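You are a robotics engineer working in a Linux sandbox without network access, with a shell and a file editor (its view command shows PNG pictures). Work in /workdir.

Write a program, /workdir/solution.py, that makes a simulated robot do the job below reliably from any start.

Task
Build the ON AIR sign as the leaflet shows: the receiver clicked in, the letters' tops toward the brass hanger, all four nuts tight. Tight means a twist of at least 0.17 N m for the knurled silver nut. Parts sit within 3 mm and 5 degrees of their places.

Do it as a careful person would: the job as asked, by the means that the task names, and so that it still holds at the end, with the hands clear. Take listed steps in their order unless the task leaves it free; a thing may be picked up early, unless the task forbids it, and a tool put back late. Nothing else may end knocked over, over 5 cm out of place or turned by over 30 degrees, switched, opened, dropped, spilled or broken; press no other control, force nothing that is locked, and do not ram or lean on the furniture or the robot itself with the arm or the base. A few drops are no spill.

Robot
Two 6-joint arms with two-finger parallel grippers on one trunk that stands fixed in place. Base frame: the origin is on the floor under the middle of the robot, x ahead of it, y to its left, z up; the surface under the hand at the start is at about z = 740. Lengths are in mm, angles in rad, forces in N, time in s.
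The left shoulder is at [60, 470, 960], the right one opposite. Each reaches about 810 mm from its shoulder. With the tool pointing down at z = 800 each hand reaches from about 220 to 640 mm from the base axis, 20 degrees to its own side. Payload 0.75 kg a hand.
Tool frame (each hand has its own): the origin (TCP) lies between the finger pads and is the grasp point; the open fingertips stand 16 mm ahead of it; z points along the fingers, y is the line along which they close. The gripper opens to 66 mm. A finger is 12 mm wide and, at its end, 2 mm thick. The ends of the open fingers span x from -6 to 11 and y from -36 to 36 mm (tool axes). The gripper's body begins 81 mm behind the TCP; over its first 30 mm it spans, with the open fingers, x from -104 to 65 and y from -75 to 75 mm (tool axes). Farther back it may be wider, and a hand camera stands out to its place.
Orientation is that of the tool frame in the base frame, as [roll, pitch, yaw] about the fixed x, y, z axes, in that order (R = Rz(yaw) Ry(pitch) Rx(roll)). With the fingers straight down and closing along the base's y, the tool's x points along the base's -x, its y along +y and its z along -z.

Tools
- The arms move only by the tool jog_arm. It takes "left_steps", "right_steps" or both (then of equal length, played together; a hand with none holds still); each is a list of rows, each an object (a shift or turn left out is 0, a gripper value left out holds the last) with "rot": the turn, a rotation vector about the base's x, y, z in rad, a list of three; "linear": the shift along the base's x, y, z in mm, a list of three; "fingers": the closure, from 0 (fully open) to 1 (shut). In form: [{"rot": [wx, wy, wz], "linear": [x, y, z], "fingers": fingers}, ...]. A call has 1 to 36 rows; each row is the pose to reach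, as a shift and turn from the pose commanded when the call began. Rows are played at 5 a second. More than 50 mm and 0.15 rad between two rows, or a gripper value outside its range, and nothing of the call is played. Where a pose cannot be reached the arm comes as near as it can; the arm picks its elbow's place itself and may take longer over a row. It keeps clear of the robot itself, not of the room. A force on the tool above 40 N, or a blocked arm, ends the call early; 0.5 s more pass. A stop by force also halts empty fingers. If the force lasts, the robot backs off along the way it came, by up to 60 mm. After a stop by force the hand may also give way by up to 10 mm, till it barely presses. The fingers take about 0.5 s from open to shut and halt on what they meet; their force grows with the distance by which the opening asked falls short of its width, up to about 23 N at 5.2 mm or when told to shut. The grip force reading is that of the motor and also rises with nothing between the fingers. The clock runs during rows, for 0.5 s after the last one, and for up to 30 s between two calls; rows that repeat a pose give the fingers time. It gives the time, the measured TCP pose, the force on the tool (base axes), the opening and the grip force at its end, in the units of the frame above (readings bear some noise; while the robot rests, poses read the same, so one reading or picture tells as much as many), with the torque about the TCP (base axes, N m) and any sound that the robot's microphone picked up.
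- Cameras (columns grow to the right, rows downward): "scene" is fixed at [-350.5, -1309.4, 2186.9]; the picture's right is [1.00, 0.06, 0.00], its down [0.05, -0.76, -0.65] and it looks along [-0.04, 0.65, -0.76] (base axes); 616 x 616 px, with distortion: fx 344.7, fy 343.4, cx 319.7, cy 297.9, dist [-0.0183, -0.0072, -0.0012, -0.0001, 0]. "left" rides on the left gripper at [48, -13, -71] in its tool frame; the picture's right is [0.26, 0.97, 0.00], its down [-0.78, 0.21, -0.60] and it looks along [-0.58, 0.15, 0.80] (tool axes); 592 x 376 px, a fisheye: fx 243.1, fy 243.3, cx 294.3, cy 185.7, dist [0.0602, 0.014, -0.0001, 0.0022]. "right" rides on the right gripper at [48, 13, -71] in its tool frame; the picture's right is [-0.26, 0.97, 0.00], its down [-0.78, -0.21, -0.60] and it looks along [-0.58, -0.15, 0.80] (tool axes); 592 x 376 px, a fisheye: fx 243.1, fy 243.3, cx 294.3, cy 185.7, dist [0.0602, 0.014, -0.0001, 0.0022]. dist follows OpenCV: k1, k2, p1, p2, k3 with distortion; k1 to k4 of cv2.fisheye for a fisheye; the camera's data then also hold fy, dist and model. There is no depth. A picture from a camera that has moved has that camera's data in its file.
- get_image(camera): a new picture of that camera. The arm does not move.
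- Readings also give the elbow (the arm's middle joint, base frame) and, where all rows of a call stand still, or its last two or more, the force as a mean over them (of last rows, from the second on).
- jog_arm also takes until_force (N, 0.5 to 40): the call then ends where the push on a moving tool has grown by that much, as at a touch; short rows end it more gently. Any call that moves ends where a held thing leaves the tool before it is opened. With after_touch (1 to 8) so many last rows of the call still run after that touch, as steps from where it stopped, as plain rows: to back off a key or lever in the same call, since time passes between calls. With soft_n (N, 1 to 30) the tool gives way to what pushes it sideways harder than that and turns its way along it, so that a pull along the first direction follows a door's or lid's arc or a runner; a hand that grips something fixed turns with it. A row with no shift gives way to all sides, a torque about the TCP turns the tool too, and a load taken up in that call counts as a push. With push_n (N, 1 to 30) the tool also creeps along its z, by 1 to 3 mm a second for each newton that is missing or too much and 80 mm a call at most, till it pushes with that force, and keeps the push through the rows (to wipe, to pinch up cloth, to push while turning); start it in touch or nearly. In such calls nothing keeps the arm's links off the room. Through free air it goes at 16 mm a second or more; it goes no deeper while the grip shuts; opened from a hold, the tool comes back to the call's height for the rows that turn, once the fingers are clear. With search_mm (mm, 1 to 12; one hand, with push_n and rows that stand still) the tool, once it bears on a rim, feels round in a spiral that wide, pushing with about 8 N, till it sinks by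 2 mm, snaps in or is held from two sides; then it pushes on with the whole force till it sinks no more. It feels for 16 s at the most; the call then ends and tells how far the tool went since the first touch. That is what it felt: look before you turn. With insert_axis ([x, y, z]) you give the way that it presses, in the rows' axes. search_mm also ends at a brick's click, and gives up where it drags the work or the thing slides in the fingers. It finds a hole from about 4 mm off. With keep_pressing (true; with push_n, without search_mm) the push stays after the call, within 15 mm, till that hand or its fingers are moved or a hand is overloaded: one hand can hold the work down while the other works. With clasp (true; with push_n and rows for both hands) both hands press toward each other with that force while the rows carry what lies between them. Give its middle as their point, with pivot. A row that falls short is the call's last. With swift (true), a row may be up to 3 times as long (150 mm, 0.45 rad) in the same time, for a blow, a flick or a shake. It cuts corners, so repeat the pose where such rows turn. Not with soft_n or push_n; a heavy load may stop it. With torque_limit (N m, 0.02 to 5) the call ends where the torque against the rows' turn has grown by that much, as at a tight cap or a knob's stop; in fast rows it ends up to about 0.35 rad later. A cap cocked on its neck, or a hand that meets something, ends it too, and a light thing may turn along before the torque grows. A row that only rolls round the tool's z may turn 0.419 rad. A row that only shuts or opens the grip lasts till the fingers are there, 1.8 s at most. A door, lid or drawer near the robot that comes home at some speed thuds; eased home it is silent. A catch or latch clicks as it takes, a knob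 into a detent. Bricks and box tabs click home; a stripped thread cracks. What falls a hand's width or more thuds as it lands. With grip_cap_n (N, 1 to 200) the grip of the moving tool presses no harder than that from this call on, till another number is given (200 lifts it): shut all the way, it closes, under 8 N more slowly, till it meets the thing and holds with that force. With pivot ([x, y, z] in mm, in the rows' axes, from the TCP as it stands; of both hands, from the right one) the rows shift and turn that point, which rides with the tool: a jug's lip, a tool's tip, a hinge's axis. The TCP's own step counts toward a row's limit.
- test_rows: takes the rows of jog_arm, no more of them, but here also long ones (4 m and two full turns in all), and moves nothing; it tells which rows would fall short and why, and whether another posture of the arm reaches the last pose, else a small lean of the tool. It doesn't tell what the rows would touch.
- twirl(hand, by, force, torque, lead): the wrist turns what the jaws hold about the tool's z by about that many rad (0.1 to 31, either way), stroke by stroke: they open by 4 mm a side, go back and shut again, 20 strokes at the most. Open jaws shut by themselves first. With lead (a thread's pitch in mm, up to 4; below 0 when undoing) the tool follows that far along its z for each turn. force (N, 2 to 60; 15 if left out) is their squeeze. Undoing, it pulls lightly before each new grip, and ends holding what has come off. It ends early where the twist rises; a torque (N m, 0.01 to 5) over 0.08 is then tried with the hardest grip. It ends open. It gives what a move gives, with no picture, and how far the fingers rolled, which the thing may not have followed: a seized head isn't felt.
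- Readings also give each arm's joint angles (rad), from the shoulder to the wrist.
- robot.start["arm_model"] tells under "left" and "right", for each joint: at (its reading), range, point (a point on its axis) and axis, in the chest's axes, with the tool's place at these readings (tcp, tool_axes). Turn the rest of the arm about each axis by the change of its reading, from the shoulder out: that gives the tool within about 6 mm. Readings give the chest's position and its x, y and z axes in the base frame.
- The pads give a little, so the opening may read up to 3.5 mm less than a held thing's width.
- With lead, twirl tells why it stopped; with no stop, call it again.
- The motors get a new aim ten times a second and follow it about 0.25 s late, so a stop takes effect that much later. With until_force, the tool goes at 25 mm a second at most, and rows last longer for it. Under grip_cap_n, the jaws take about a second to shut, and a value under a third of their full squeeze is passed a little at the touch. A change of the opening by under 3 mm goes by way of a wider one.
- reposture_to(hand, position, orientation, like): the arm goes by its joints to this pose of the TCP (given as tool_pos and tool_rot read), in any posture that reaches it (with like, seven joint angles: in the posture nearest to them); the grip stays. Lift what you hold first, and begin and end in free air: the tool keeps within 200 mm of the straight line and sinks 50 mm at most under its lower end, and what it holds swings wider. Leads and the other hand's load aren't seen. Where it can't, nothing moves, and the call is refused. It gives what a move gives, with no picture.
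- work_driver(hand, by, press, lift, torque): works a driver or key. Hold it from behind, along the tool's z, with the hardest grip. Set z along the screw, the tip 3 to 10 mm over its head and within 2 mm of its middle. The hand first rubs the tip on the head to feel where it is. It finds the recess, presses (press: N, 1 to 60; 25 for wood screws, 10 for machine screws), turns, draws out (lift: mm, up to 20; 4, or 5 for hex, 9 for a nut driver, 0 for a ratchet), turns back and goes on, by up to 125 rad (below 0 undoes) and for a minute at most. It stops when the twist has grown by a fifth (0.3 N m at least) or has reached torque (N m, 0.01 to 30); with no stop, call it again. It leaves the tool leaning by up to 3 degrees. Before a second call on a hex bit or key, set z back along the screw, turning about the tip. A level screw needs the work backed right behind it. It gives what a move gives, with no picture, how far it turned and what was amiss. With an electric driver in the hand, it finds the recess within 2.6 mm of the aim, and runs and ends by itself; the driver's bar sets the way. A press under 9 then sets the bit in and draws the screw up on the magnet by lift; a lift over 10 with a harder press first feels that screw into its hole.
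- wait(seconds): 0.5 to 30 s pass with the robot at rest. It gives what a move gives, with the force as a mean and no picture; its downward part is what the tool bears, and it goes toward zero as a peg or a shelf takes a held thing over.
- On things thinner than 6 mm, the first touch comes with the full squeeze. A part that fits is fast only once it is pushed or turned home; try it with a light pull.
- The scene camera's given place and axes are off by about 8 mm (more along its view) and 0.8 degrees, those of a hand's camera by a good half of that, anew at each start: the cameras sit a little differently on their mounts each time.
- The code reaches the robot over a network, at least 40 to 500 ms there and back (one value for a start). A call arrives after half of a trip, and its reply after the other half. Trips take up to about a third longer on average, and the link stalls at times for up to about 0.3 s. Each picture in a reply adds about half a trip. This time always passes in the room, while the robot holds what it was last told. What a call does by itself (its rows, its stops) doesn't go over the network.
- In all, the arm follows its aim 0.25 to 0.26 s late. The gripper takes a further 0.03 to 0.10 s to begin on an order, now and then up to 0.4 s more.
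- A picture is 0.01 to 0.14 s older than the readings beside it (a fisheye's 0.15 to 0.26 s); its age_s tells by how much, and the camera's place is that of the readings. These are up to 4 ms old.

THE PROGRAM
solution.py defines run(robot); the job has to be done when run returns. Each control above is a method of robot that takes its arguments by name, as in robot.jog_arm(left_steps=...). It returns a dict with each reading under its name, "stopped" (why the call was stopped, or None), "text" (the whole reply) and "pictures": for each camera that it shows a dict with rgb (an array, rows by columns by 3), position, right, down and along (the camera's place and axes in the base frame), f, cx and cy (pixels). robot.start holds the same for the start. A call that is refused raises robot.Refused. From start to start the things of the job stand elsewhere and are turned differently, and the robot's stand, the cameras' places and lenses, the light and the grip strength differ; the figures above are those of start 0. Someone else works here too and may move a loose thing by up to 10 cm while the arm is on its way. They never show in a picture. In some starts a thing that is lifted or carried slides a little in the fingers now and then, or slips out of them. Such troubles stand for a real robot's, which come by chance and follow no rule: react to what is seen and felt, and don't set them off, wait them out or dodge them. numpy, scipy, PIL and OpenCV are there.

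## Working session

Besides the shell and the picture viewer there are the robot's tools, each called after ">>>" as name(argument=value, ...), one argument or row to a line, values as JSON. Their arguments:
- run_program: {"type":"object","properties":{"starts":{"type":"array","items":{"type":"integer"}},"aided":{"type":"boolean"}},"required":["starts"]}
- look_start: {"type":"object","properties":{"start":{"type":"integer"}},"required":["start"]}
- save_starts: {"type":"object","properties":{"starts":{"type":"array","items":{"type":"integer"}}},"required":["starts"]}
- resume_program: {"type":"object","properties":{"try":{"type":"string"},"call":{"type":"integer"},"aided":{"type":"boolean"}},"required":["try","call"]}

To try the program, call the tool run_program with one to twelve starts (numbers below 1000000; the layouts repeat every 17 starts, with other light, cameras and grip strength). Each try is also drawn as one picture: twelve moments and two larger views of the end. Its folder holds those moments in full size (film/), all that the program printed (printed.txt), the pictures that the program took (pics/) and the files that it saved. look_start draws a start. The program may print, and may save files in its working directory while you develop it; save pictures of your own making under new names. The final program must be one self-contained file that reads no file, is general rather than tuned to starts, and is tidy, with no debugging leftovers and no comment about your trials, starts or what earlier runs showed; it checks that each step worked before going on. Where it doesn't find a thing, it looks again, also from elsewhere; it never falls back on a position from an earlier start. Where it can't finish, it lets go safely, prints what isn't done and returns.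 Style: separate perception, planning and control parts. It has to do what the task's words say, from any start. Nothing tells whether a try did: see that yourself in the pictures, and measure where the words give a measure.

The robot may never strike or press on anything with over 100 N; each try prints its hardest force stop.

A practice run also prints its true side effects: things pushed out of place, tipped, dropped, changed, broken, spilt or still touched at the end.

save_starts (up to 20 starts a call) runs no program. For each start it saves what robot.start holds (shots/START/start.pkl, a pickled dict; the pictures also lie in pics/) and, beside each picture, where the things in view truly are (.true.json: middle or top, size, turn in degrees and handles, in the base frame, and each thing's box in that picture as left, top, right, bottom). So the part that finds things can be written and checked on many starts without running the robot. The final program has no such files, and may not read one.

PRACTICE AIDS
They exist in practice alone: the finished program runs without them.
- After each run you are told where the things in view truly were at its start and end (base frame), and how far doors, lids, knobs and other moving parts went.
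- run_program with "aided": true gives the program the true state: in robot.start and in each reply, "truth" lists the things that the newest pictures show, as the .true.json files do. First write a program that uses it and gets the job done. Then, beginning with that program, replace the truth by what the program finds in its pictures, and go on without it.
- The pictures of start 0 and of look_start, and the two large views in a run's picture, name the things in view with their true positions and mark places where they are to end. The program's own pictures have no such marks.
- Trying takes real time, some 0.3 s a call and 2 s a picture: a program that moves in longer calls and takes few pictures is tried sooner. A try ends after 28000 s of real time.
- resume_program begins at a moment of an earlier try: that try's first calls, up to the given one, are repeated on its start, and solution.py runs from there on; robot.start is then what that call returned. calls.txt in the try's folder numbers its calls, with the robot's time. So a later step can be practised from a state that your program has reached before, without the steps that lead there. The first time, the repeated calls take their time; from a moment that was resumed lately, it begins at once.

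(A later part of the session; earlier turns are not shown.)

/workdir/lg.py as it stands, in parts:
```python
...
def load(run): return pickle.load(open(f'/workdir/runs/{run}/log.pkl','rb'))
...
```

```bash
cd /workdir; sed -n '1903,2545p' solution.py | head -c 29500
```

```text
@dataclass(eq=False)
class Load(Thing):
    """A held thing with its pose in the tool's axes. It has been sent back to its `source` `returns` times;
    `role` is the part of the sign that it is to become."""
    grasp: Grasp = None
    source: np.ndarray = None
    returns: int = 0
    role: tuple = None

    def overhang(self):
        """How far the fingertips stand below the thing's underside."""
        tips = [(x, side * self.grasp.width / 2, FINGERTIP) for x in (-1, 9) for side in (-1, 1)]
        return max(0.0, -HEIGHT[self.kind] - carry(inverse(self.pose), tips)[:, 2].min())


class Handler:
    """Gets about, looks, takes things and puts them down."""

    # The left hand's views of the table as (x, y, z, yaw, lean, opening); the right hand's are their mirror image.
    SURVEY = [(280, 400, 930, 0, -0.15, 66), (290, 230, 930, 0, -0.1, 66), (290, 60, 930, 0, -0.1, 66),
              (400, 40, 920, -0.9, 0, 66), (380, 100, 900, -0.2, 0.1, 33), (470, 70, 920, -0.5, 0.3, 66),
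              (540, 230, 930, -0.2, 0.3, 66), (480, 230, 930, -1.4, 0.1, 66), (530, 400, 930, 0, 0.1, 66),
              (410, 400, 930, 0, 0, 66)]
    SIDE = {"left": 1, "right": -1}
    CLEAR_HEIGHT = 850.0

    def __init__(self, robot):
        self.calibration, self.scene = Calibration(), Scene()
        self.arms = Arms(robot, self.calibration)
        self.planner = Planner(self.calibration, self.scene)
        self.load = {hand: None for hand in HANDS}
        self.survey_shifts = itertools.cycle((0, 25, -15, 45))

    # ----- getting about and looking

    def travel(self, hand, goal, opening=None):
        other = HANDS[hand == "left"]
        if self.SIDE[other] * self.arms.tool(other)[1, 3] < 330 and self.SIDE[hand] * goal[1, 3] < 330:
            self.park(other)
        load = self.load[hand]
        points = gripper_points(round(max(self.arms.gap(hand), opening or 0)))
        points = points if load is None else np.vstack([points, load_points(load)])
        path = self.planner.path(hand, self.arms.tool(hand), goal, points, self.planner.relief())
        if path is None:
            raise Trouble("a pose was out of reach")
        self.arms.follow(hand, path, 22.0 if load and load.kind in PANELS else 36.0, opening)

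    def park(self, hand):
        self.travel(hand, tool_pose([280, 400 * self.SIDE[hand], 930], 0, -0.15), None if self.load[hand] else OPEN)

    def look_at(self, xy, turn):
        hand, tool = self.planner.viewpoint(xy, turn)
        self.travel(hand, tool, OPEN)
        return self.arms.look(hand)

    def look_again(self, xy):
        take_stock(self.scene, [self.look_at(xy, turn) for turn in (-0.8, 0.8)], self.calibration)

    def look_over_table(self):
        """Pictures of the whole table, each time from other places."""
        views, shift = [], next(self.survey_shifts)
        for hand, side in self.SIDE.items():
            for x, y, z, yaw, lean, opening in self.SURVEY:
                self.travel(hand, tool_pose([x - abs(shift), side * (y + shift), z], side * yaw, lean), opening)
                views.append(self.arms.look(hand))
        return views

    def survey(self):
        """Calibrates the cameras and the arms, and finds out what lies where."""
        for hand in HANDS:
            self.park(hand)
        views = self.look_over_table()
        for hand in HANDS:
            own = [view for view in views if view.hand == hand]
            self.calibration.mount[hand] = fit_mount(own, self.arms.nominal_mount[hand])
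        views = [self.arms.prepare(view) for view in views]
        if not all(calibrate_on_board(views, self.calibration).values()):
            raise Trouble("the back board wasn't found")
        take_stock(self.scene, views, self.calibration)

    def sight(self, hand, insist=False):
        """The board as the hand's camera sees it now; the hand's load is measured in the same picture."""
        view = self.arms.look(hand)
        if self.load[hand]:
            self.check_load(hand, view)
        board = track_board(view, self.calibration, self.scene, self.load[hand])
        if board is None and insist:
            raise Trouble("the back board was no longer in its place")
        return self.calibration.board() if board is None else board

    def find_board(self):
        xy = self.calibration.board()[:2, 3]
        view = self.look_at(xy, 0.0)
        if track_board(view, self.calibration, self.scene) is None:
            views = [view] + [self.look_at(xy, turn) for turn in (-0.8, 0.8)]
            if not find_board_again(views, self.calibration, self.scene) \
                    and not find_board_again(self.look_over_table(), self.calibration, self.scene):
                raise Trouble("the back board wasn't found")

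    # ----- taking and putting down

    def refit(self, view, thing, span):
        """Corrects a thing's pose by a picture. Tells whether the thing was seen."""
        camera = self.calibration.camera(view)
        if thing.kind in PANELS:
            fit = refit_panel(view, camera, thing.kind, thing.pose, span)
            found = fit and fit.pose
        else:
            found = refit_part(view, camera, thing, span)
        if found is not None:
            thing.pose = found
        return found is not None

    def grips(self, grasp):
        return grasp.width - 4.5 < self.arms.gap(grasp.hand) < grasp.width + 1.5

    def close_on(self, grasp, kind):
        self.arms.set_opening(grasp.hand, 0)
        if not self.grips(grasp):
            raise Trouble(f"the fingers missed the {NAMES[kind]}")

    def take(self, thing, grasp):
        hand, arms = grasp.hand, self.arms
        try:
            self.travel(hand, raised(thing.pose @ grasp.grip, 70), OPEN)
            view = arms.look(hand)
            self.refit(view, thing, 12)
            if add_newcomers(self.scene, view, self.calibration, thing.xy) \
                    and np.isinf(self.planner.crowding(self.planner.relief(thing), thing.pose @ grasp.grip, grasp.opening)):
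                raise Trouble(f"something lay in the way of the {NAMES[thing.kind]}")
            arms.move(hand, raised(thing.pose @ grasp.grip, max(HEIGHT[thing.kind], 14) + 10), opening=grasp.opening)
            if not self.refit(arms.look(hand), thing, 6):
                raise Trouble(f"the {NAMES[thing.kind]} was no longer in its place")
            arms.move(hand, thing.pose @ grasp.grip, 8)
            for _ in range(2):
                self.refit(arms.look(hand), thing, 3)
                slack = Slack(0.7 if thing.kind == "nut" else 1.2, 1.2, 0.02, 0.03)
                if arms.settle(hand, thing.pose @ grasp.grip, slack, tries=2) == 0:
                    break
            self.close_on(grasp, thing.kind)
        except Trouble:
            self.scene.remove(thing)
            self.scene.doubt(thing.xy)
            raise
        self.load[hand] = Load(thing.kind, gripped(thing, arms.tool(hand), grasp.grip), grasp=grasp, source=thing.pose)
        self.scene.remove(thing)
        if thing.kind in PANELS:
            self.scene.uncovered.append(thing.xy)
        arms.rise(hand, 40, 10)
        self.check_load(hand, arms.look(hand))

    def holds(self, hand):
        return self.arms.gap(hand) > self.load[hand].grasp.width - 4.5

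    def check_load(self, hand, view):
        """Measures where the load sits between the fingers."""
        load = self.load[hand]
        if not self.holds(hand):
            raise Trouble(f"the {NAMES[load.kind]} slipped out of the fingers")
        held = measure_held(view, self.calibration.mount[hand], load.kind, load.pose)
        if held is not None:
            load.pose = held

    def check_place(self, hand, place):
        """Makes sure that nothing has come to lie where a small part is to be put down."""
        arms, load = self.arms, self.load[hand]
        self.travel(hand, raised(place, 60) @ inverse(load.pose))
        view = arms.look(hand)
        self.check_load(hand, view)
        camera = self.calibration.camera(view)
        points = np.insert(GRID_POINTS[disc_mask(place[:2, 3], RADIUS[load.kind] + 8)], 2, TABLE + 12, axis=1)
        hidden = hides(load.kind, arms.tool(hand) @ load.pose, camera[:3, 3], points, 4)
        hidden |= self.planner.relief().hides(camera[:3, 3], points)
        if not hidden.all() and (~shows_table(view, camera, points[~hidden])).sum() > 6:
            self.scene.doubt(place[:2, 3])
            raise Trouble(f"something lay where the {NAMES[load.kind]} was to be put down")

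    def put_down(self, hand, place):
        arms, load = self.arms, self.load[hand]
        self.travel(hand, raised(place, 25) @ inverse(load.pose))
        self.check_load(hand, arms.look(hand))
        low = raised(place, load.overhang())
        arms.move(hand, raised(low, 3) @ inverse(load.pose), 8)
        arms.dip(hand, (arms.tool(hand) @ load.pose)[2, 3] - low[2, 3] + 3, carry(load.pose, -HEIGHT[load.kind] * UP))
        now = arms.tool(hand) @ load.pose
        if now[2, 3] > low[2, 3] + 5:
            self.scene.doubt(place[:2, 3])
            raise Trouble(f"the {NAMES[load.kind]} met something as it was put down")
        thing = Thing(load.kind, level_pose(now[:2, 3], place[2, 3], yaw_of(now)))
        arms.set_opening(hand, load.grasp.opening)
        self.load[hand] = None
        self.scene.add(thing)
        arms.rise(hand, 40)
        if not self.refit(arms.look(hand), thing, 8):
            self.scene.remove(thing)
            self.scene.unsure.append(thing.xy)
            raise Trouble(f"the {NAMES[thing.kind]} didn't stay where it was put")

    def shift(self, thing, keep_free=None, taker=None):
        """Puts a thing somewhere handier, outside `keep_free`. Tells whether there was a way to."""
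        if thing.kind in PANELS:
            plan = self.planner.panel_aside(thing, keep_free)
        else:
            plan = self.planner.transfer(thing, taker or self.planner.taker(thing), keep_free)
        if plan is not None:
            grasp, place = plan
            self.take(thing, grasp)
            if thing.kind not in PANELS:
                self.check_place(grasp.hand, place)
            self.put_down(grasp.hand, place)
        return plan is not None

    def withdraw(self, hand, room=8.0):
        """Lifts a hand straight up out of the work, with its load or else with the fingers opened by `room`."""
        arms, load = self.arms, self.load[hand]
        if load and not self.holds(hand):
            self.scene.unsure.append(arms.tool(hand)[:2, 3])
            if load.role:
                self.scene.lost.append(load.role)
            self.load[hand] = load = None
        if not load and arms.gap(hand) < OPEN - 4:
            arms.relax(hand)
            arms.set_opening(hand, arms.gap(hand) + room)
        height = min(self.CLEAR_HEIGHT - arms.tool(hand)[2, 3], 80)
        if height > 3:
            arms.rise(hand, height, 8 if load else 12)

    def let_go(self, hand):
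        """Sets a load down by feel, however it sits in the fingers; where it came from, if the arm gets there."""
        load = self.load[hand]
        with suppress(Trouble):
            self.travel(hand, raised(load.source @ load.grasp.grip, 60))
        with suppress(Trouble):
            for _ in range(6):
                self.arms.press(hand, 5)
        self.load[hand] = None
        self.scene.unsure.append(self.arms.tool(hand)[:2, 3])
        self.withdraw(hand)

    def free_hands(self):
        for hand, load in self.load.items():
            if load:
                load.returns += 1
                if load.returns > 2:
                    self.let_go(hand)
            self.withdraw(hand)
            if self.load[hand]:
                self.put_down(hand, load.source)

    def allow_for(self, kind, stud):
        """Looks for a lost panel on the studs, to take it again. A small part counts as in its place till it is felt for."""
        if kind not in PANELS:
            self.scene.fitted.add((kind, stud))
            return
        seat = self.calibration.board() @ seat_pose(kind)
        view = self.look_at(seat[:2, 3], 0.0)
        panel = spot_on_studs(view, self.calibration.camera(view), kind, seat)
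        if panel is not None:
            self.scene.add(panel)

    def recover(self):
        """After a setback: empties the hands and looks again at all that may have changed."""
        self.scene.mishaps += [(hand, self.arms.tool(hand)) for hand in HANDS if self.arms.tool(hand)[2, 3] < 880]
        self.free_hands()
        while self.scene.lost:
            self.allow_for(*self.scene.lost.pop())
        if self.scene.bare is not None and not self.scene.covers(self.calibration.board()[:2, 3]):
            self.find_board()
        while self.scene.unsure:
            self.look_again(self.scene.unsure.pop())


# =====================================================================================
# The job
# =====================================================================================

# What makes a step fail: a trouble, or a picture from which nothing can be worked out.
SETBACKS = (Trouble, ValueError, cv2.error)


class Builder(Handler):
    """Builds the sign in the leaflet's order, one checked step after another."""

    ORDER = [(kind, stud) for kind in ("receiver", "long", "frame", "short", "plate", "nut")
             for stud in (range(4) if kind in ROUND else [None])]
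    # The job is given up after so many steps without headway; one that ends in a knock counts as several.
    MOST_FRUITLESS_STEPS, KNOCK_STEPS = 20, 3
    # How far the fingertips go below the top of a fitted part when they come back to it.
    TIP_DEPTH = {"receiver": 0.0, "long": 15.0, "short": 9.0, "nut": 7.5}
    # Turning a nut: the opening between strokes, the middle of the fingertips along the tool's x,
    # and the heights over the board between which they are kept.
    NUT_OPENING, TIP_MIDDLE, TIP_HEIGHTS = 35.0, 3.5, (52.3, 58.0)
    # The turn that a nut runs freely, the least turn that makes it tight, the twist that it has to
    # withstand, and the wrist's own friction.
    FREE_RUN, TIGHT_RUN, TWIST, IDLE_TWIST = 35.6, 37.4, 0.17, 0.12

    def __init__(self, robot):
        super().__init__(robot)
        self.sited, self.searches = False, 0

    # ----- the board

    def slide_board(self, goal):
        grasp, arms = self.planner.board_grasp(self.calibration.board(), goal), self.arms
        if grasp is None:
            raise Trouble("the back board can't be taken hold of")
        hand = grasp.hand
        self.travel(hand, raised(self.calibration.board() @ grasp.grip, 40 if self.scene.has("plate") else 80), OPEN)
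        arms.move(hand, raised(self.sight(hand, insist=True) @ grasp.grip, 22), opening=grasp.opening)
        hold = self.sight(hand, insist=True) @ grasp.grip
        arms.move(hand, hold, 8)
        arms.settle(hand, raised(hold, -0.5), Slack(1.5, 1.0, 0.02, 0.03), tries=3)
        board = self.sight(hand)
        self.close_on(grasp, "board")
        held = inverse(arms.tool(hand)) @ board
        try:
            for _ in range(3):
                if norm(step_between(arms.tool(hand) @ held, goal)[:2]) > 6:
                    arms.move(hand, goal @ inverse(held), 7)
        finally:
            self.calibration.set_board(arms.tool(hand) @ held, 6, 0.1)
        self.leave(hand)

    def bring_board(self):
        """Slides the board to where the arms reach all of it, after moving aside what lies in its way."""
        route = self.planner.route()
        if route is None:
            raise Trouble("no place was found for the back board")
        sweep = self.planner.sweep(route)
        for _ in range(12):
            if not self.planner.in_the_way(sweep):
                self.look_again(route[-1][:2, 3])
            things = self.planner.in_the_way(sweep)
            if not things:
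                for goal in route[1:]:
                    self.slide_board(goal)
                self.sited = True
                return
            if not any(self.shift(thing, sweep) for thing in things):
                break
            if self.scene.uncovered:
                self.look_again(self.scene.uncovered.pop())
        raise Trouble("the way for the back board can't be cleared")

    def leave(self, hand, room=8.0):
        """Lets go of the sign and sees where that has got to."""
        self.withdraw(hand, room)
        self.arms.set_opening(hand, OPEN)
        self.sight(hand, insist=True)

    # ----- fitting

    def depths(self, hand, seat):
        """How deep the load is over its studs or in its socket, at each mouth, and how far it is to the side."""
        load, board = self.load[hand], self.sight(hand)
        off = carry(inverse(board) @ self.arms.tool(hand) @ load.pose, mouths(load.kind)) - carry(seat, mouths(load.kind))
        return ENTRY[load.kind] - off[:, 2], norm(off[:, :2], axis=1).max()

    def aim(self, hand, seat):
        """Brings the load to 3 mm above its studs or socket, on the line that a dip will follow. Gives its height."""
        load, arms = self.load[hand], self.arms
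        mouth = raised(seat, ENTRY[load.kind])
        yaw = 0.03 if load.kind in ROUND else 0.01 if load.kind == "receiver" else 0.004
        for ease in (1.0, 1.0, 1.3, 1.6, 1.9, 2.2):
            board = self.sight(hand)
            point = carry(load.pose, -HEIGHT[load.kind] * UP)
            goal = pose(-3 * arms.dip_line(hand, point)) @ board @ mouth @ inverse(load.pose)
            slack = Slack(0.5 * ease, min(1.5 * ease, 2.0), 0.012 * ease, yaw * ease)
            if arms.settle(hand, goal, slack, point, tries=3) == 0:
                break
        height = (arms.tool(hand) @ load.pose)[2, 3] - (board @ mouth)[2, 3]
        return height

    def enter(self, hand, seat, width):
        """After a dip: feels for the way in if need be, and presses the receiver home. Tells whether the load is in."""
        kind, (depths, aside) = self.load[hand].kind, self.depths(hand, seat)
        if kind == "nut":
            return aside < 1.4 + 0.4 * np.clip(depths[0], 0, 3) and depths[0] > -1.5
        if depths.min() < 2.5:
            self.arms.feel_in(hand, width)
            depths, aside = self.depths(hand, seat)
        started = depths.min() > 2.5 and aside < 2.6 + 0.15 * min(depths.min(), 30)
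        if kind == "receiver":
            return self.arms.clicked or started and self.click_in(hand) or self.resists_pull(hand, seat)
        return started

    def resists_pull(self, hand, seat):
        """Tries the held receiver with a light pull, since a click may go unheard. Tells whether it is fast."""
        arms, start = self.arms, self.arms.tool(hand)
        arms.rise(hand, 18, 6)
        view = arms.look(hand)
        self.check_load(hand, view)
        fast = hangs_on(view, self.calibration.mount[hand], self.scene, self.load[hand].pose, seat)
        if fast:
            arms.clicked = True
            arms.move(hand, start, 5)
        return fast

    def introduce(self, hand, seat):
        """Gets the load started on its studs; a nut only onto its stud's tip, the receiver right into its socket."""
        load, arms = self.load[hand], self.arms
        mouth = raised(seat, ENTRY[load.kind])
        self.travel(hand, self.calibration.board() @ raised(mouth, 20) @ inverse(load.pose))
        for attempt in range(5):
            board = self.sight(hand, insist=True)
            if has_slid(load.kind, load.pose, load.grasp.grip):
                raise Trouble(f"the {NAMES[load.kind]} has slid in the fingers")
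            arms.move(hand, board @ raised(mouth, 5) @ inverse(load.pose), 10)
            arms.dip(hand, self.aim(hand, seat) + 7, carry(load.pose, -HEIGHT[load.kind] * UP))
            if self.enter(hand, seat, 3 + attempt // 2):
                return
            arms.rise(hand, max((board @ mouth)[2, 3] - (arms.tool(hand) @ load.pose)[2, 3], 0) + 10, 6)
        raise Trouble(f"the {NAMES[load.kind]} would not go into its place")

    def lower(self, hand, seat):
        """Takes the load down its studs. One that slips out on the way slides home by itself."""
        load = self.load[hand]
        try:
            for _ in range(3):
                short = load.overhang() if load.kind in ROUND else 0.0
                self.arms.move(hand, self.calibration.board() @ raised(seat, short - 1.5) @ inverse(load.pose), 6)
                if self.depths(hand, seat)[0].min() > ENTRY[load.kind] - short - 4:
                    return
            raise Trouble(f"the {NAMES[load.kind]} stuck on its way down")
        except Trouble:
            if self.holds(hand):
                raise

    def start_nut(self, hand, seat, stud):
        """Turns the held nut onto its stud; and off again if it sits there but doesn't run true."""
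        arms, room = self.arms, self.arms.roll_room(hand)[0]
        bound = arms.spin(hand, room, 0, 0.25, 0.15)
        depths, aside = self.depths(hand, seat)
        ahead, back = arms.roll_room(hand)
        if bound or aside > 2.8 or depths[0] > 5:
            if bound or aside < 4.5:
                arms.spin(hand, -min(room - ahead + 1, back), 0, 0.25, 0.3)
            raise Trouble("the nut did not take on its stud")
        self.scene.nut_turns[stud] = room - ahead

    def keep_height(self, hand):
        low, high = self.TIP_HEIGHTS
        for _ in range(2):
            tips = self.arms.tool(hand)[2, 3] - FINGERTIP - self.calibration.board()[2, 3]
            if not low <= tips <= high:
                self.arms.dip(hand, tips - (low + high) / 2, FINGERTIP * UP)

    def wind_back(self, hand, stud):
        """Opens the fingers and turns them back round the nut."""
        arms = self.arms
        arms.set_opening(hand, self.NUT_OPENING)
        self.keep_height(hand)
        angle = self.planner.roll_window(hand, arms.tool(hand), stud)[1]
        if arms.spin(hand, -angle, self.NUT_OPENING, 0.4, 0.2, self.TIP_MIDDLE):
            raise Trouble("the open fingers met something")

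    def stroke(self, hand, stud, angle, pace):
        """Grips the nut and turns it. Tells whether it withstood the twist."""
        arms, room = self.arms, self.arms.roll_room(hand)[0]
        angle = min(angle, self.planner.roll_window(hand, arms.tool(hand), stud)[0])
        stopped = arms.spin(hand, angle, 0, pace, self.TWIST, self.TIP_MIDDLE)
        if arms.gap(hand) < RADIUS["nut"]:
            raise Trouble("the fingers slipped off the nut")
        self.scene.nut_turns[stud] += room - arms.roll_room(hand)[0]
        return stopped or arms.twist(hand) > self.IDLE_TWIST + self.TWIST

    def tighten(self, hand, stud):
        """Runs a nut down, then turns it slowly till it withstands the twist; twice over if that comes early."""
        turns, withstood = self.scene.nut_turns, False
        for _ in range(32):
            self.wind_back(hand, stud)
            again, free = withstood, self.FREE_RUN - turns[stud]
            if free > 0.4 and not again:
                withstood = self.stroke(hand, stud, free, 0.4)
                continue
            withstood = self.stroke(hand, stud, 3.6, 0.11)
            if withstood and (again or turns[stud] > self.TIGHT_RUN):
                return
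        raise Trouble("the nut would not get tight")

    def click_in(self, hand):
        """Presses the receiver down. Tells whether it clicked."""
        for force in (14, 19):
            if not self.arms.clicked:
                self.arms.press(hand, force)
        return self.arms.clicked

    def fasten(self, hand, kind, stud):
        """Clicks the receiver in, or tightens a nut and then turns it on as far as the grip allows; and lets go."""
        if kind == "receiver" and not self.click_in(hand):
            self.scene.fitted.discard((kind, stud))
            self.scene.add(Thing(kind, self.calibration.board() @ raised(seat_pose(kind), 3)))
            raise Trouble("the receiver did not click")
        if kind == "nut":
            self.tighten(hand, stud)
        self.scene.fastened.add((kind, stud))
        if kind == "nut":
            self.arms.spin(hand, 0.55, 0, 0.06, along=self.TIP_MIDDLE)
        self.leave(hand, 20.0 if kind == "receiver" else 8.0)

    def fit(self, thing, grasp, stud=None):
        """Takes a thing to its place. A knock over a stud may mean that a like part is on that already."""
        hand, kind = grasp.hand, thing.kind
        self.take(thing, grasp)
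        seat = self.planner.seat_for(hand, self.load[hand], stud)
        if seat is None:
            raise Trouble(f"the place of the {NAMES[kind]} is out of reach")
        self.load[hand].role = kind, stud
        try:
            self.introduce(hand, seat)
        except Knock:
            if kind in ROUND:
                self.allow_for(kind, stud)
            raise
        if kind == "nut":
            self.start_nut(hand, seat, stud)
        elif kind != "receiver":
            self.lower(hand, seat)
        self.load[hand] = None
        self.scene.fitted.add((kind, stud))
        if kind == "nut":
            self.leave(hand)
        else:
            self.fasten(hand, kind, stud)

    def return_to(self, kind, stud):
        """Comes back to a part that is not yet fast, or not sure to be there: round its stud, or onto the receiver."""
        arms = self.arms
        hand, tool = self.planner.reach_for(kind, stud, -self.TIP_DEPTH[kind], self.TIP_MIDDLE)
        if tool is None:
            raise Trouble(f"the {NAMES[kind]} is out of reach")
        self.travel(hand, self.calibration.board() @ raised(tool, 45), OPEN)
        arms.move(hand, self.sight(hand, insist=True) @ raised(tool, 18), 10, self.NUT_OPENING + 3 if kind in ROUND else 0)
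        point = np.array([self.TIP_MIDDLE, 0, FINGERTIP])
        for _ in range(2):
            above = pose(-16 * arms.dip_line(hand, point)) @ self.sight(hand) @ tool
            if arms.settle(hand, above, Slack(0.8, 1.5, 0.012, 0.1), point, tries=3) == 0:
                break
        arms.dip(hand, 16 + arms.tool(hand)[2, 3] - above[2, 3], point)
        if kind == "nut":
            self.keep_height(hand)
        if kind in ROUND:
            arms.set_opening(hand, 0)
            if arms.gap(hand) < RADIUS[kind]:
                self.scene.fitted.discard((kind, stud))
                self.scene.nut_turns[stud] = 0.0
                self.scene.unsure.append(arms.tool(hand)[:2, 3])
                raise Trouble(f"no {NAMES[kind]} was on the stud")
        self.fasten(hand, kind, stud)

    # ----- the order of things

    def search(self, kind):
        """For want of a thing to take: looks where a panel lay, moves what hinders or hides it, or looks all over."""
        scene = self.scene
        if scene.uncovered:
            return self.look_again(scene.uncovered.pop())
        for part in scene.loose(kind):
            if any(self.shift(thing, disc_mask(part.xy, 90)) for thing in self.planner.hindrances(part)):
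                return
        self.searches += 1
        plate = scene.panels.get("plate")
        if kind not in PANELS and plate and not scene.loose(kind) and self.searches in (1, 3) \
                and self.shift(plate, hull_mask(corners(plate.pose, PANEL))):
            return
        take_stock(scene, self.look_over_table(), self.calibration)
        if not scene.loose(kind) and kind not in scene.panels:
            scene.misses.clear()
            raise Trouble(f"no {NAMES[kind]} was found")

    def fit_panel(self, kind):
        panel = self.scene.panels.get(kind)
        grasp = panel and self.planner.panel_grasp(panel)
        if grasp:
            self.fit(panel, grasp)
        elif panel is None:
            self.search(kind)
        elif not self.shift(panel):
            raise Trouble(f"the {NAMES[kind]} is out of reach")

    def fit_part(self, kind, studs):
        choice = self.planner.next_part(kind, studs)
        if choice is not None:
            self.fit(*choice)
        elif not any(self.shift(part, taker=self.planner.hands_for(kind, studs[0])[0]) for part in self.scene.loose(kind)):
            self.search(kind)

    def undone(self):
        return [entry for entry in self.ORDER if entry not in self.scene.fastened]

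    def advance(self):
        """Takes the next step."""
        if not self.arms.clicked and not self.scene.has("plate"):
            self.scene.fastened.discard(("receiver", None))
        kind = self.undone()[0][0]
        studs = [stud for other, stud in self.undone() if other == kind]
        slack = [stud for stud in studs if self.scene.has(kind, stud)]
        if self.scene.bare is None:
            self.survey()
        elif not self.planner.board_in_reach(575 if self.sited else 535):
            self.bring_board()
        elif slack:
            self.return_to(kind, slack[0])
        elif kind in PANELS:
            self.fit_panel(kind)
        else:
            self.fit_part(kind, studs)

    def build(self):
        fewest, fruitless, shaken = len(self.ORDER), 0, False
        while self.undone() and fruitless < self.MOST_FRUITLESS_STEPS:
            try:
                if shaken:
                    self.recover()
                    shaken = False
                self.advance()
            except SETBACKS as trouble:
                print("Setback:", trouble)
                shaken = True
                fruitless += self.KNOCK_STEPS - 1 if isinstance(trouble, Knock) else 0
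            fruitless += 1
            if len(self.undone()) <
```

```bash
cd /workdir; sed -n '2384,2545p' solution.py; ls; ls src; cat build.sh 2>/dev/null | head -30
```

```text
    def click_in(self, hand):
        """Presses the receiver down. Tells whether it clicked."""
        for force in (14, 19):
            if not self.arms.clicked:
                self.arms.press(hand, force)
        return self.arms.clicked

    def fasten(self, hand, kind, stud):
        """Clicks the receiver in, or tightens a nut and then turns it on as far as the grip allows; and lets go."""
        if kind == "receiver" and not self.click_in(hand):
            self.scene.fitted.discard((kind, stud))
            self.scene.add(Thing(kind, self.calibration.board() @ raised(seat_pose(kind), 3)))
            raise Trouble("the receiver did not click")
        if kind == "nut":
            self.tighten(hand, stud)
        self.scene.fastened.add((kind, stud))
        if kind == "nut":
            self.arms.spin(hand, 0.55, 0, 0.06, along=self.TIP_MIDDLE)
        self.leave(hand, 20.0 if kind == "receiver" else 8.0)

    def fit(self, thing, grasp, stud=None):
        """Takes a thing to its place. A knock over a stud may mean that a like part is on that already."""
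        hand, kind = grasp.hand, thing.kind
        self.take(thing, grasp)
        seat = self.planner.seat_for(hand, self.load[hand], stud)
        if seat is None:
            raise Trouble(f"the place of the {NAMES[kind]} is out of reach")
        self.load[hand].role = kind, stud
        try:
            self.introduce(hand, seat)
        except Knock:
            if kind in ROUND:
                self.allow_for(kind, stud)
            raise
        if kind == "nut":
            self.start_nut(hand, seat, stud)
        elif kind != "receiver":
            self.lower(hand, seat)
        self.load[hand] = None
        self.scene.fitted.add((kind, stud))
        if kind == "nut":
            self.leave(hand)
        else:
            self.fasten(hand, kind, stud)

    def return_to(self, kind, stud):
        """Comes back to a part that is not yet fast, or not sure to be there: round its stud, or onto the receiver."""
        arms = self.arms
        hand, tool = self.planner.reach_for(kind, stud, -self.TIP_DEPTH[kind], self.TIP_MIDDLE)
        if tool is None:
            raise Trouble(f"the {NAMES[kind]} is out of reach")
        self.travel(hand, self.calibration.board() @ raised(tool, 45), OPEN)
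        arms.move(hand, self.sight(hand, insist=True) @ raised(tool, 18), 10, self.NUT_OPENING + 3 if kind in ROUND else 0)
        point = np.array([self.TIP_MIDDLE, 0, FINGERTIP])
        for _ in range(2):
            above = pose(-16 * arms.dip_line(hand, point)) @ self.sight(hand) @ tool
            if arms.settle(hand, above, Slack(0.8, 1.5, 0.012, 0.1), point, tries=3) == 0:
                break
        arms.dip(hand, 16 + arms.tool(hand)[2, 3] - above[2, 3], point)
        if kind == "nut":
            self.keep_height(hand)
        if kind in ROUND:
            arms.set_opening(hand, 0)
            if arms.gap(hand) < RADIUS[kind]:
                self.scene.fitted.discard((kind, stud))
                self.scene.nut_turns[stud] = 0.0
                self.scene.unsure.append(arms.tool(hand)[:2, 3])
                raise Trouble(f"no {NAMES[kind]} was on the stud")
        self.fasten(hand, kind, stud)

    # ----- the order of things

    def search(self, kind):
        """For want of a thing to take: looks where a panel lay, moves what hinders or hides it, or looks all over."""
        scene = self.scene
        if scene.uncovered:
            return self.look_again(scene.uncovered.pop())
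        for part in scene.loose(kind):
            if any(self.shift(thing, disc_mask(part.xy, 90)) for thing in self.planner.hindrances(part)):
                return
        self.searches += 1
        plate = scene.panels.get("plate")
        if kind not in PANELS and plate and not scene.loose(kind) and self.searches in (1, 3) \
                and self.shift(plate, hull_mask(corners(plate.pose, PANEL))):
            return
        take_stock(scene, self.look_over_table(), self.calibration)
        if not scene.loose(kind) and kind not in scene.panels:
            scene.misses.clear()
            raise Trouble(f"no {NAMES[kind]} was found")

    def fit_panel(self, kind):
        panel = self.scene.panels.get(kind)
        grasp = panel and self.planner.panel_grasp(panel)
        if grasp:
            self.fit(panel, grasp)
        elif panel is None:
            self.search(kind)
        elif not self.shift(panel):
            raise Trouble(f"the {NAMES[kind]} is out of reach")

    def fit_part(self, kind, studs):
        choice = self.planner.next_part(kind, studs)
        if choice is not None:
            self.fit(*choice)
        elif not any(self.shift(part, taker=self.planner.hands_for(kind, studs[0])[0]) for part in self.scene.loose(kind)):
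            self.search(kind)

    def undone(self):
        return [entry for entry in self.ORDER if entry not in self.scene.fastened]

    def advance(self):
        """Takes the next step."""
        if not self.arms.clicked and not self.scene.has("plate"):
            self.scene.fastened.discard(("receiver", None))
        kind = self.undone()[0][0]
        studs = [stud for other, stud in self.undone() if other == kind]
        slack = [stud for stud in studs if self.scene.has(kind, stud)]
        if self.scene.bare is None:
            self.survey()
        elif not self.planner.board_in_reach(575 if self.sited else 535):
            self.bring_board()
        elif slack:
            self.return_to(kind, slack[0])
        elif kind in PANELS:
            self.fit_panel(kind)
        else:
            self.fit_part(kind, studs)

    def build(self):
        fewest, fruitless, shaken = len(self.ORDER), 0, False
        while self.undone() and fruitless < self.MOST_FRUITLESS_STEPS:
            try:
                if shaken:
                    self.recover()
                    shaken = False
                self.advance()
            except SETBACKS as trouble:
                print("Setback:", trouble)
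                shaken = True
                fruitless += self.KNOCK_STEPS - 1 if isinstance(trouble, Knock) else 0
            fruitless += 1
            if len(self.undone()) < fewest:
                fewest, fruitless, self.searches = len(self.undone()), 0, 0

    def stand_clear(self):
        """Lets go of everything and takes the hands away."""
        for _ in range(5):
            try:
                self.free_hands()
                for hand in HANDS:
                    self.park(hand)
                return
            except SETBACKS as trouble:
                print("Setback:", trouble)


def run(robot):
    builder = Builder(robot)
    builder.build()
    builder.stand_clear()
    left = [NAMES[kind] for kind, _ in builder.undone()]
    print("Not done: " + ", ".join(left) if left else "The sign is built.")
an2.py
ba2.py
ba3.py
ba4.py
board.py
board2.py
build.sh
cal.py
data.py
dv.py
e1.py
edge.py
ends027.png
explib.py
fail719.png
final.py
fing.py
frame.py
inj.py
jm.py
kin.py
last027.png
lay.py
lg.py
m1.png
mont.py
nuts027.png
old
pics
runs
scene027.png
shots
solution.py
src
start0
sub.py
t1.py
t10.py
t11.py
t12.py
t13.py
t14.py
t15.py
t16.py
t17.py
t18.py
t19.py
t2.py
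t20.py
t21.py
t22.py
t23.py
t24.py
t25.py
t26.py
t27.py
t28.py
t29.py
t3.py
t30.py
t31.py
t32.py
t33.py
t34.py
t35.py
t36.py
t37.py
t38.py
t39.py
t4.py
t40.py
t41.py
t42.py
t43.py
t44.py
t45.py
t46.py
t47.py
t48.py
t49.py
t5.py
t50.py
t51.py
t52.py
t53.py
t54.py
t55.py
t56.py
t57.py
t58.py
t6.py
t60.py
t61.py
t62.py
t63.py
t64.py
t7.py
t70.py
t71.py
t72.py
t73.py
t8.py
t80.py
t81.py
t82.py
t83.py
t9.py
tb.py
tmp
toy.py
tt.py
view.py
x1.py
x10.py
x2.py
x3.py
x4.py
x5.py
x6.py
x7.py
x8.py
x9.py
a_geometry.py
b_kit.py
c_edges.py
d_calib.py
dev.py
e_find.py
f_scene.py
g_plan.py
h_control.py
i_handling.py
j_job.py
#!/bin/bash
# ./build.sh ["RUN:CALL RUN:CALL .." [extra.py]] -> dev build with recorder (optionally with snapshots for resume_program, keyed by time)
cd /workdir; cat src/[a-z]_*.py src/dev.py > solution.py
if [ -n "$1" ]; then python - $1 <<'P'
import pickle,sys,zlib,base64,re
D={}
for a in sys.argv[1:]:
    run,call=a.split(':'); S=pickle.load(open(f'runs/{run}/snaps.pkl','rb'))
    t=[float(l.split()[-1]) for l in open(f'runs/{run}/trace.txt') if re.match(call+' (STEP|SETBACK)',l)][0]
    for k in (-1,0,1,2,3): D[round(t)+k]=S[int(call)]
open('solution.py','a').write('\nRESUME = %r\n'%base64.b64encode(zlib.compress(pickle.dumps(D,protocol=4))).decode())
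P
fi
[ -n "$2" ] && cat $2 >> solution.py
python -c "import ast;ast.parse(open('solution.py').read())"; true
```

```bash
cd /workdir; for d in runs/026_* runs/027_*; do echo "$d $(stat -c '%y' $d/printed.txt | cut -c12-19) $(stat -c '%y' $d/solution.py | cut -c12-19) first pic $(ls -tr --time-style=full-iso -l $d/pics | sed -n 2p | awk '{print substr($7,1,8)}') last $(ls -tr --time-style=full-iso -l $d/pics | tail -1 | awk '{print substr($7,1,8)}')"; done; nproc
```

```text
runs/026_start612 16:31:23 15:36:47 first pic 00:00:00 last 00:00:00
runs/026_start616 16:35:48 15:36:46 first pic 00:00:00 last 00:00:00
runs/026_start619 16:33:48 15:36:47 first pic 00:00:00 last 00:00:00
runs/026_start628 16:34:06 15:36:47 first pic 00:00:00 last 00:00:00
runs/027_start714 17:37:14 16:41:40 first pic 00:00:00 last 00:00:00
runs/027_start715 17:41:45 16:41:43 first pic 00:00:00 last 00:00:00
runs/027_start716 17:37:28 16:40:09 first pic 00:00:00 last 00:00:00
runs/027_start719 17:37:09 16:40:07 first pic 00:00:00 last 00:00:00
runs/027_start720 18:13:13 16:40:09 first pic 00:00:00 last 00:00:00
runs/027_start722 17:45:52 16:40:06 first pic 00:00:00 last 00:00:00
runs/027_start723 17:38:43 16:41:39 first pic 00:00:00 last 00:00:00
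runs/027_start724 17:41:42 16:40:49 first pic 00:00:00 last 00:00:00
runs/027_start726 17:45:17 16:41:43 first pic 00:00:00 last 00:00:00
runs/027_start727 17:38:54 16:40:51 first pic 00:00:00 last 00:00:00
runs/027_start729 17:35:55 16:40:50 first pic 00:00:00 last 00:00:00
runs/027_start730 17:39:54 16:40:50 first pic 00:00:00 last 00:00:00
2
```

```bash
cd /workdir; python - <<'E'
import json,numpy as np,glob
def tcp(f):
    j=json.load(open(f)); R=np.c_[j['right'],j['down'],j['along']]
    M=np.c_[[0.26,0.97,0.0],[-0.78,0.21,-0.60],[-0.58,0.15,0.80]]
    T=R@np.linalg.inv(M); return (np.array(j['position'])-T@np.array([48,-13,-71])).round(1), T[:,2].round(3)
for n in (782,784,786,788,791,795,797,799,803,807,811,815):
    print(n,*tcp(f'runs/027_start719/pics/{n}_left.json'))
E
sed -n '1600,1633p' solution.py; ls runs/026_*/ | head -20; sed -n 1,200p src/dev.py; cat final.py
```

```text
782 [342.7  79.7 847.2] [-0.017 -0.02  -1.   ]
784 [305.4 372.  828.6] [ 0.05  -0.034 -0.998]
786 [309.3 372.6 782.9] [ 0.062 -0.028 -0.998]
788 [307.  373.4 758.2] [ 0.057 -0.025 -0.998]
791 [306.6 374.1 758. ] [ 0.057 -0.025 -0.998]
795 [306.1 372.4 798.7] [ 0.052 -0.032 -0.998]
797 [458.8  60.2 849.8] [ 0.014 -0.056 -0.998]
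799 [458.7  58.5 832.5] [ 0.009 -0.058 -0.998]
803 [461.8  57.9 828.6] [ 0.01  -0.065 -0.998]
807 [463.7  58.2 831.3] [ 0.008 -0.063 -0.998]
811 [461.9  57.1 830. ] [ 0.013 -0.07  -0.998]
815 [463.7  58.  831.9] [ 0.011 -0.069 -0.997]
    def seat_for(self, hand, load, stud):
        """The held part's place on the board, turned to suit the arm and the camera; or None."""
        board, relief, options = self.calibration.board(), self.relief(), []
        for spin in self.YAWS if load.kind in ROUND else (0,) if load.kind == "plate" else (0, np.pi):
            seat = seat_pose(load.kind, stud) @ pose(axes=rot_z(spin))
            tool = seat @ inverse(load.pose)
            cost = self.strain(hand, board @ tool, (0, 45))
            if stud is not None and np.isfinite(cost):
                cost += 3 * norm(tool[:2, 0] + (0, np.sign(STUDS[stud][1])))
                cost += min(self.crowding(relief, board @ raised(tool, 6), 32), 8) / 2
                if self.scene.has("nut", stud):
                    cost += 20 * np.maximum(0.75 - self.roll_window(hand, board @ tool, stud), 0).sum()
                elif load.kind == "nut":
                    room = self.calibration.kinematics[hand].roll_room(self.calibration.joints(hand, board @ tool))
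                    cost += 3 * np.maximum(np.subtract((2.0, 0.8), room), 0).sum()
            options.append((cost, seat))
        return cheapest(options)

    def roll_window(self, hand, tool, stud):
        """How far open fingers round a nut can turn clockwise, and anticlockwise, and still keep off the letters."""
        room = self.calibration.kinematics[hand].roll_room(self.calibration.joints(hand, tool))
        letters = SPINE[norm(SPINE - STUDS[stud], axis=1) < 31] - STUDS[stud]
        closing = yaw_of(inverse(self.calibration.board()) @ tool) + np.pi / 2
        ahead = (closing - np.arctan2(letters[:, 1], letters[:, 0])) % np.pi
        clear = [turn.min(initial=np.inf) - 0.55 for turn in (ahead, np.pi - ahead)]
        return np.minimum(np.subtract(room, (0.6, 0)), clear)

    def reach_for(self, kind, stud, tips, along):
        """A hand, and its pose in the board's axes with the fingertips' point `along` at `tips` over a fitted part."""
        hand = self.nearer_hand(carry(self.calibration.board(), seat_pose(kind, stud)[:3, 3]))
        part = inverse(pinch((0, 0), tips, 0.0, along=along))
        seat = self.seat_for(hand, Thing(kind, part), stud)
        return hand, None if seat is None else seat @ inverse(part)

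runs/026_start612/:
calls.txt
film
film.png
log.pkl
pics
printed.txt
snaps.pkl
solution.py
trace.txt

runs/026_start616/:
calls.txt
film
film.png
log.pkl
pics
printed.txt
snaps.pkl
solution.py


class Recorder:
    def __init__(self, robot):
        self.robot, self.start, self.Refused, self.log = robot, robot.start, robot.Refused, []

    def __getattr__(self, name):
        def call(**k):
            try:
                r = getattr(self.robot, name)(**k)
            except self.Refused as e:
                self.log.append((name, k, {'refused': str(e)})); raise
            self.log.append((name, k, r)); return r
        return call


_run, _init = run, Builder.__init__
TRACE, SNAPS, RESUME = [], {}, None


def snapshot(b):
    import copy
    t = lambda x: x and (x.kind, x.pose, x.weight)
    s = b.scene
    return copy.deepcopy(dict(cal={k: v for k, v in vars(b.calibration).items() if k != 'kinematics'}, arms={k: v for k, v in vars(b.arms).items() if k in ('q', 'lag', 'axis', 'clicked', 'nominal_mount')},
        parts=[t(p) for p in s.parts], panels={k: t(p) for k, p in s.panels.items()}, load={k: t(p) for k, p in b.load.items()},
        held={k: p and (vars(p.grasp), p.source) for k, p in b.load.items()}, job=dict(sited=b.sited, searches=b.searches),
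        scene={k: v for k, v in vars(s).items() if k not in ('parts', 'panels')}))


def restore(b, d):
    t = lambda x: x and Thing(*x)
    vars(b.calibration).update(d['cal']); vars(b.arms).update(d['arms']); vars(b.scene).update(d['scene']); vars(b).update(d['job'])
    b.scene.parts = [t(p) for p in d['parts']]; b.scene.panels = {k: t(p) for k, p in d['panels'].items()}
    b.load = {k: p and Load(*p, grasp=Grasp(**d['held'][k][0]), source=d['held'][k][1]) for k, p in d['load'].items()}


def _dev_init(self, robot):
    globals()['BUILDER'] = self
    if RESUME:
        import pickle, base64, zlib
        fake = dict(position=[0, 0, 0], right=[1, 0, 0], down=[0, 1, 0], along=[0, 0, 1])
        robot.start = dict(robot.start, pictures={h: fake for h in HANDS})
    _init(self, robot)
    if RESUME: restore(self, pickle.loads(zlib.decompress(base64.b64decode(RESUME)))[round(float(robot.start['t']))])


Builder.__init__ = _dev_init


def run(robot):
    import pickle, traceback
    rec = Recorder(robot)
    globals()['REC'] = rec
    try:
        _run(rec)
    except Exception:
        trace('CRASH', traceback.format_exc()); raise
    finally:
        pickle.dump((rec.start, rec.log), open('log.pkl', 'wb')); pickle.dump(SNAPS, open('snaps.pkl', 'wb'))
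        if TRACE: open('trace.txt', 'w').write('\n'.join(TRACE) + '\n')


def trace(*a):
    np.set_printoptions(precision=2, suppress=True, linewidth=220)
    TRACE.append('%d ' % len(REC.log) + ' '.join('%.2f' % x if isinstance(x, float) else str(x) for x in a))
    if a[0] in ('STEP', 'FIT', 'SNAP', 'SETBACK', 'TAKE'): SNAPS[len(REC.log)] = snapshot(BUILDER)


def said(r):
    import re
    return ' | '.join(l for l in r['text'].split('\n') if not re.match('(left|right)[_ ]|chest|t: ', l))


def trace_jog(arms, hand, options, reply):
    if reply["stopped"] or options or "heard" in reply["text"]:
        trace("jog", hand, options, arms.tool(hand)[:3, 3], reply[hand + "_wrist_force"], arms.gap(hand), said(reply))


def trace_aim(b, hand, mouth, height, point, rounds):
    load, tool = b.load[hand], b.arms.tool(hand); M = mouths(load.kind)
    off = carry(tool @ load.pose, M) + height * b.arms.dip_line(hand, point) - carry(mouth, M)
    trace("aim", load.kind, rounds, "h %.1f" % height, (off @ tool[:3, :3] * [1, 1, -1]).ravel(), "yaw %.2f" % np.degrees(step_between(mouth, tool @ load.pose)[5]))



import glob,re,ast,sys,collections
src=''.join(open(f).read() for f in sorted(glob.glob('src/[a-z]_*.py')))
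lines=[l for l in src.split('\n') if not re.match(r'\s*trace(_jog|_aim)?\(',l)]
text=re.sub(r'\n{4,}','\n\n\n','\n'.join(lines)).rstrip()+'\n'
tree=ast.parse(text); assert 'trace' not in text
open(sys.argv[1] if len(sys.argv)>1 else 'tmp/final.py','w').write(text)
loads=collections.Counter()
for n in ast.walk(tree):
    if isinstance(n,ast.Name) and isinstance(n.ctx,ast.Load): loads[n.id]+=1
    if isinstance(n,ast.Attribute) and isinstance(n.ctx,ast.Load): loads[n.attr]+=1
for n in ast.walk(tree):
    if isinstance(n,(ast.FunctionDef,ast.ClassDef)) and not loads[n.name] and n.name not in('run','__init__'): print('unused def',n.name)
    if isinstance(n,ast.alias) and not loads[n.asname or n.name]: print('unused import',n.name)
    if isinstance(n,ast.Name) and isinstance(n.ctx,ast.Store) and not loads[n.id] and n.id!='_': print('unused name',n.id,n.lineno)
    if isinstance(n,ast.Attribute) and isinstance(n.ctx,ast.Store) and not loads[n.attr]: print('unused attr',n.attr,n.lineno)
    if isinstance(n,ast.FunctionDef):
        L={m.id for m in ast.walk(n) if isinstance(m,ast.Name) and isinstance(m.ctx,ast.Load)}
        for m in ast.walk(n):
            if isinstance(m,ast.Name) and isinstance(m.ctx,ast.Store) and m.id not in L and m.id!='_': print('unused local',n.name,m.id,m.lineno)
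        for a in n.args.args:
            if a.arg not in L and a.arg!='self': print('unused arg',n.name,a.arg)
import builtins
defined={n.name for n in ast.walk(tree) if isinstance(n,(ast.FunctionDef,ast.ClassDef))}|{n.id for n in ast.walk(tree) if isinstance(n,ast.Name) and isinstance(n.ctx,ast.Store)}|{n.arg for n in ast.walk(tree) if isinstance(n,ast.arg)}|{n.asname or n.name for n in ast.walk(tree) if isinstance(n,ast.alias)}|{n.name for n in ast.walk(tree) if isinstance(n,ast.ExceptHandler)}|set(dir(builtins))
for n in ast.walk(tree):
    if isinstance(n,ast.Name) and n.id not in defined: print('undefined',n.id,n.lineno)
print(len(text.split('\n')),'lines; longest',max(map(len,text.split('\n'))),sum(len(l)>125 for l in text.split('\n')))
```

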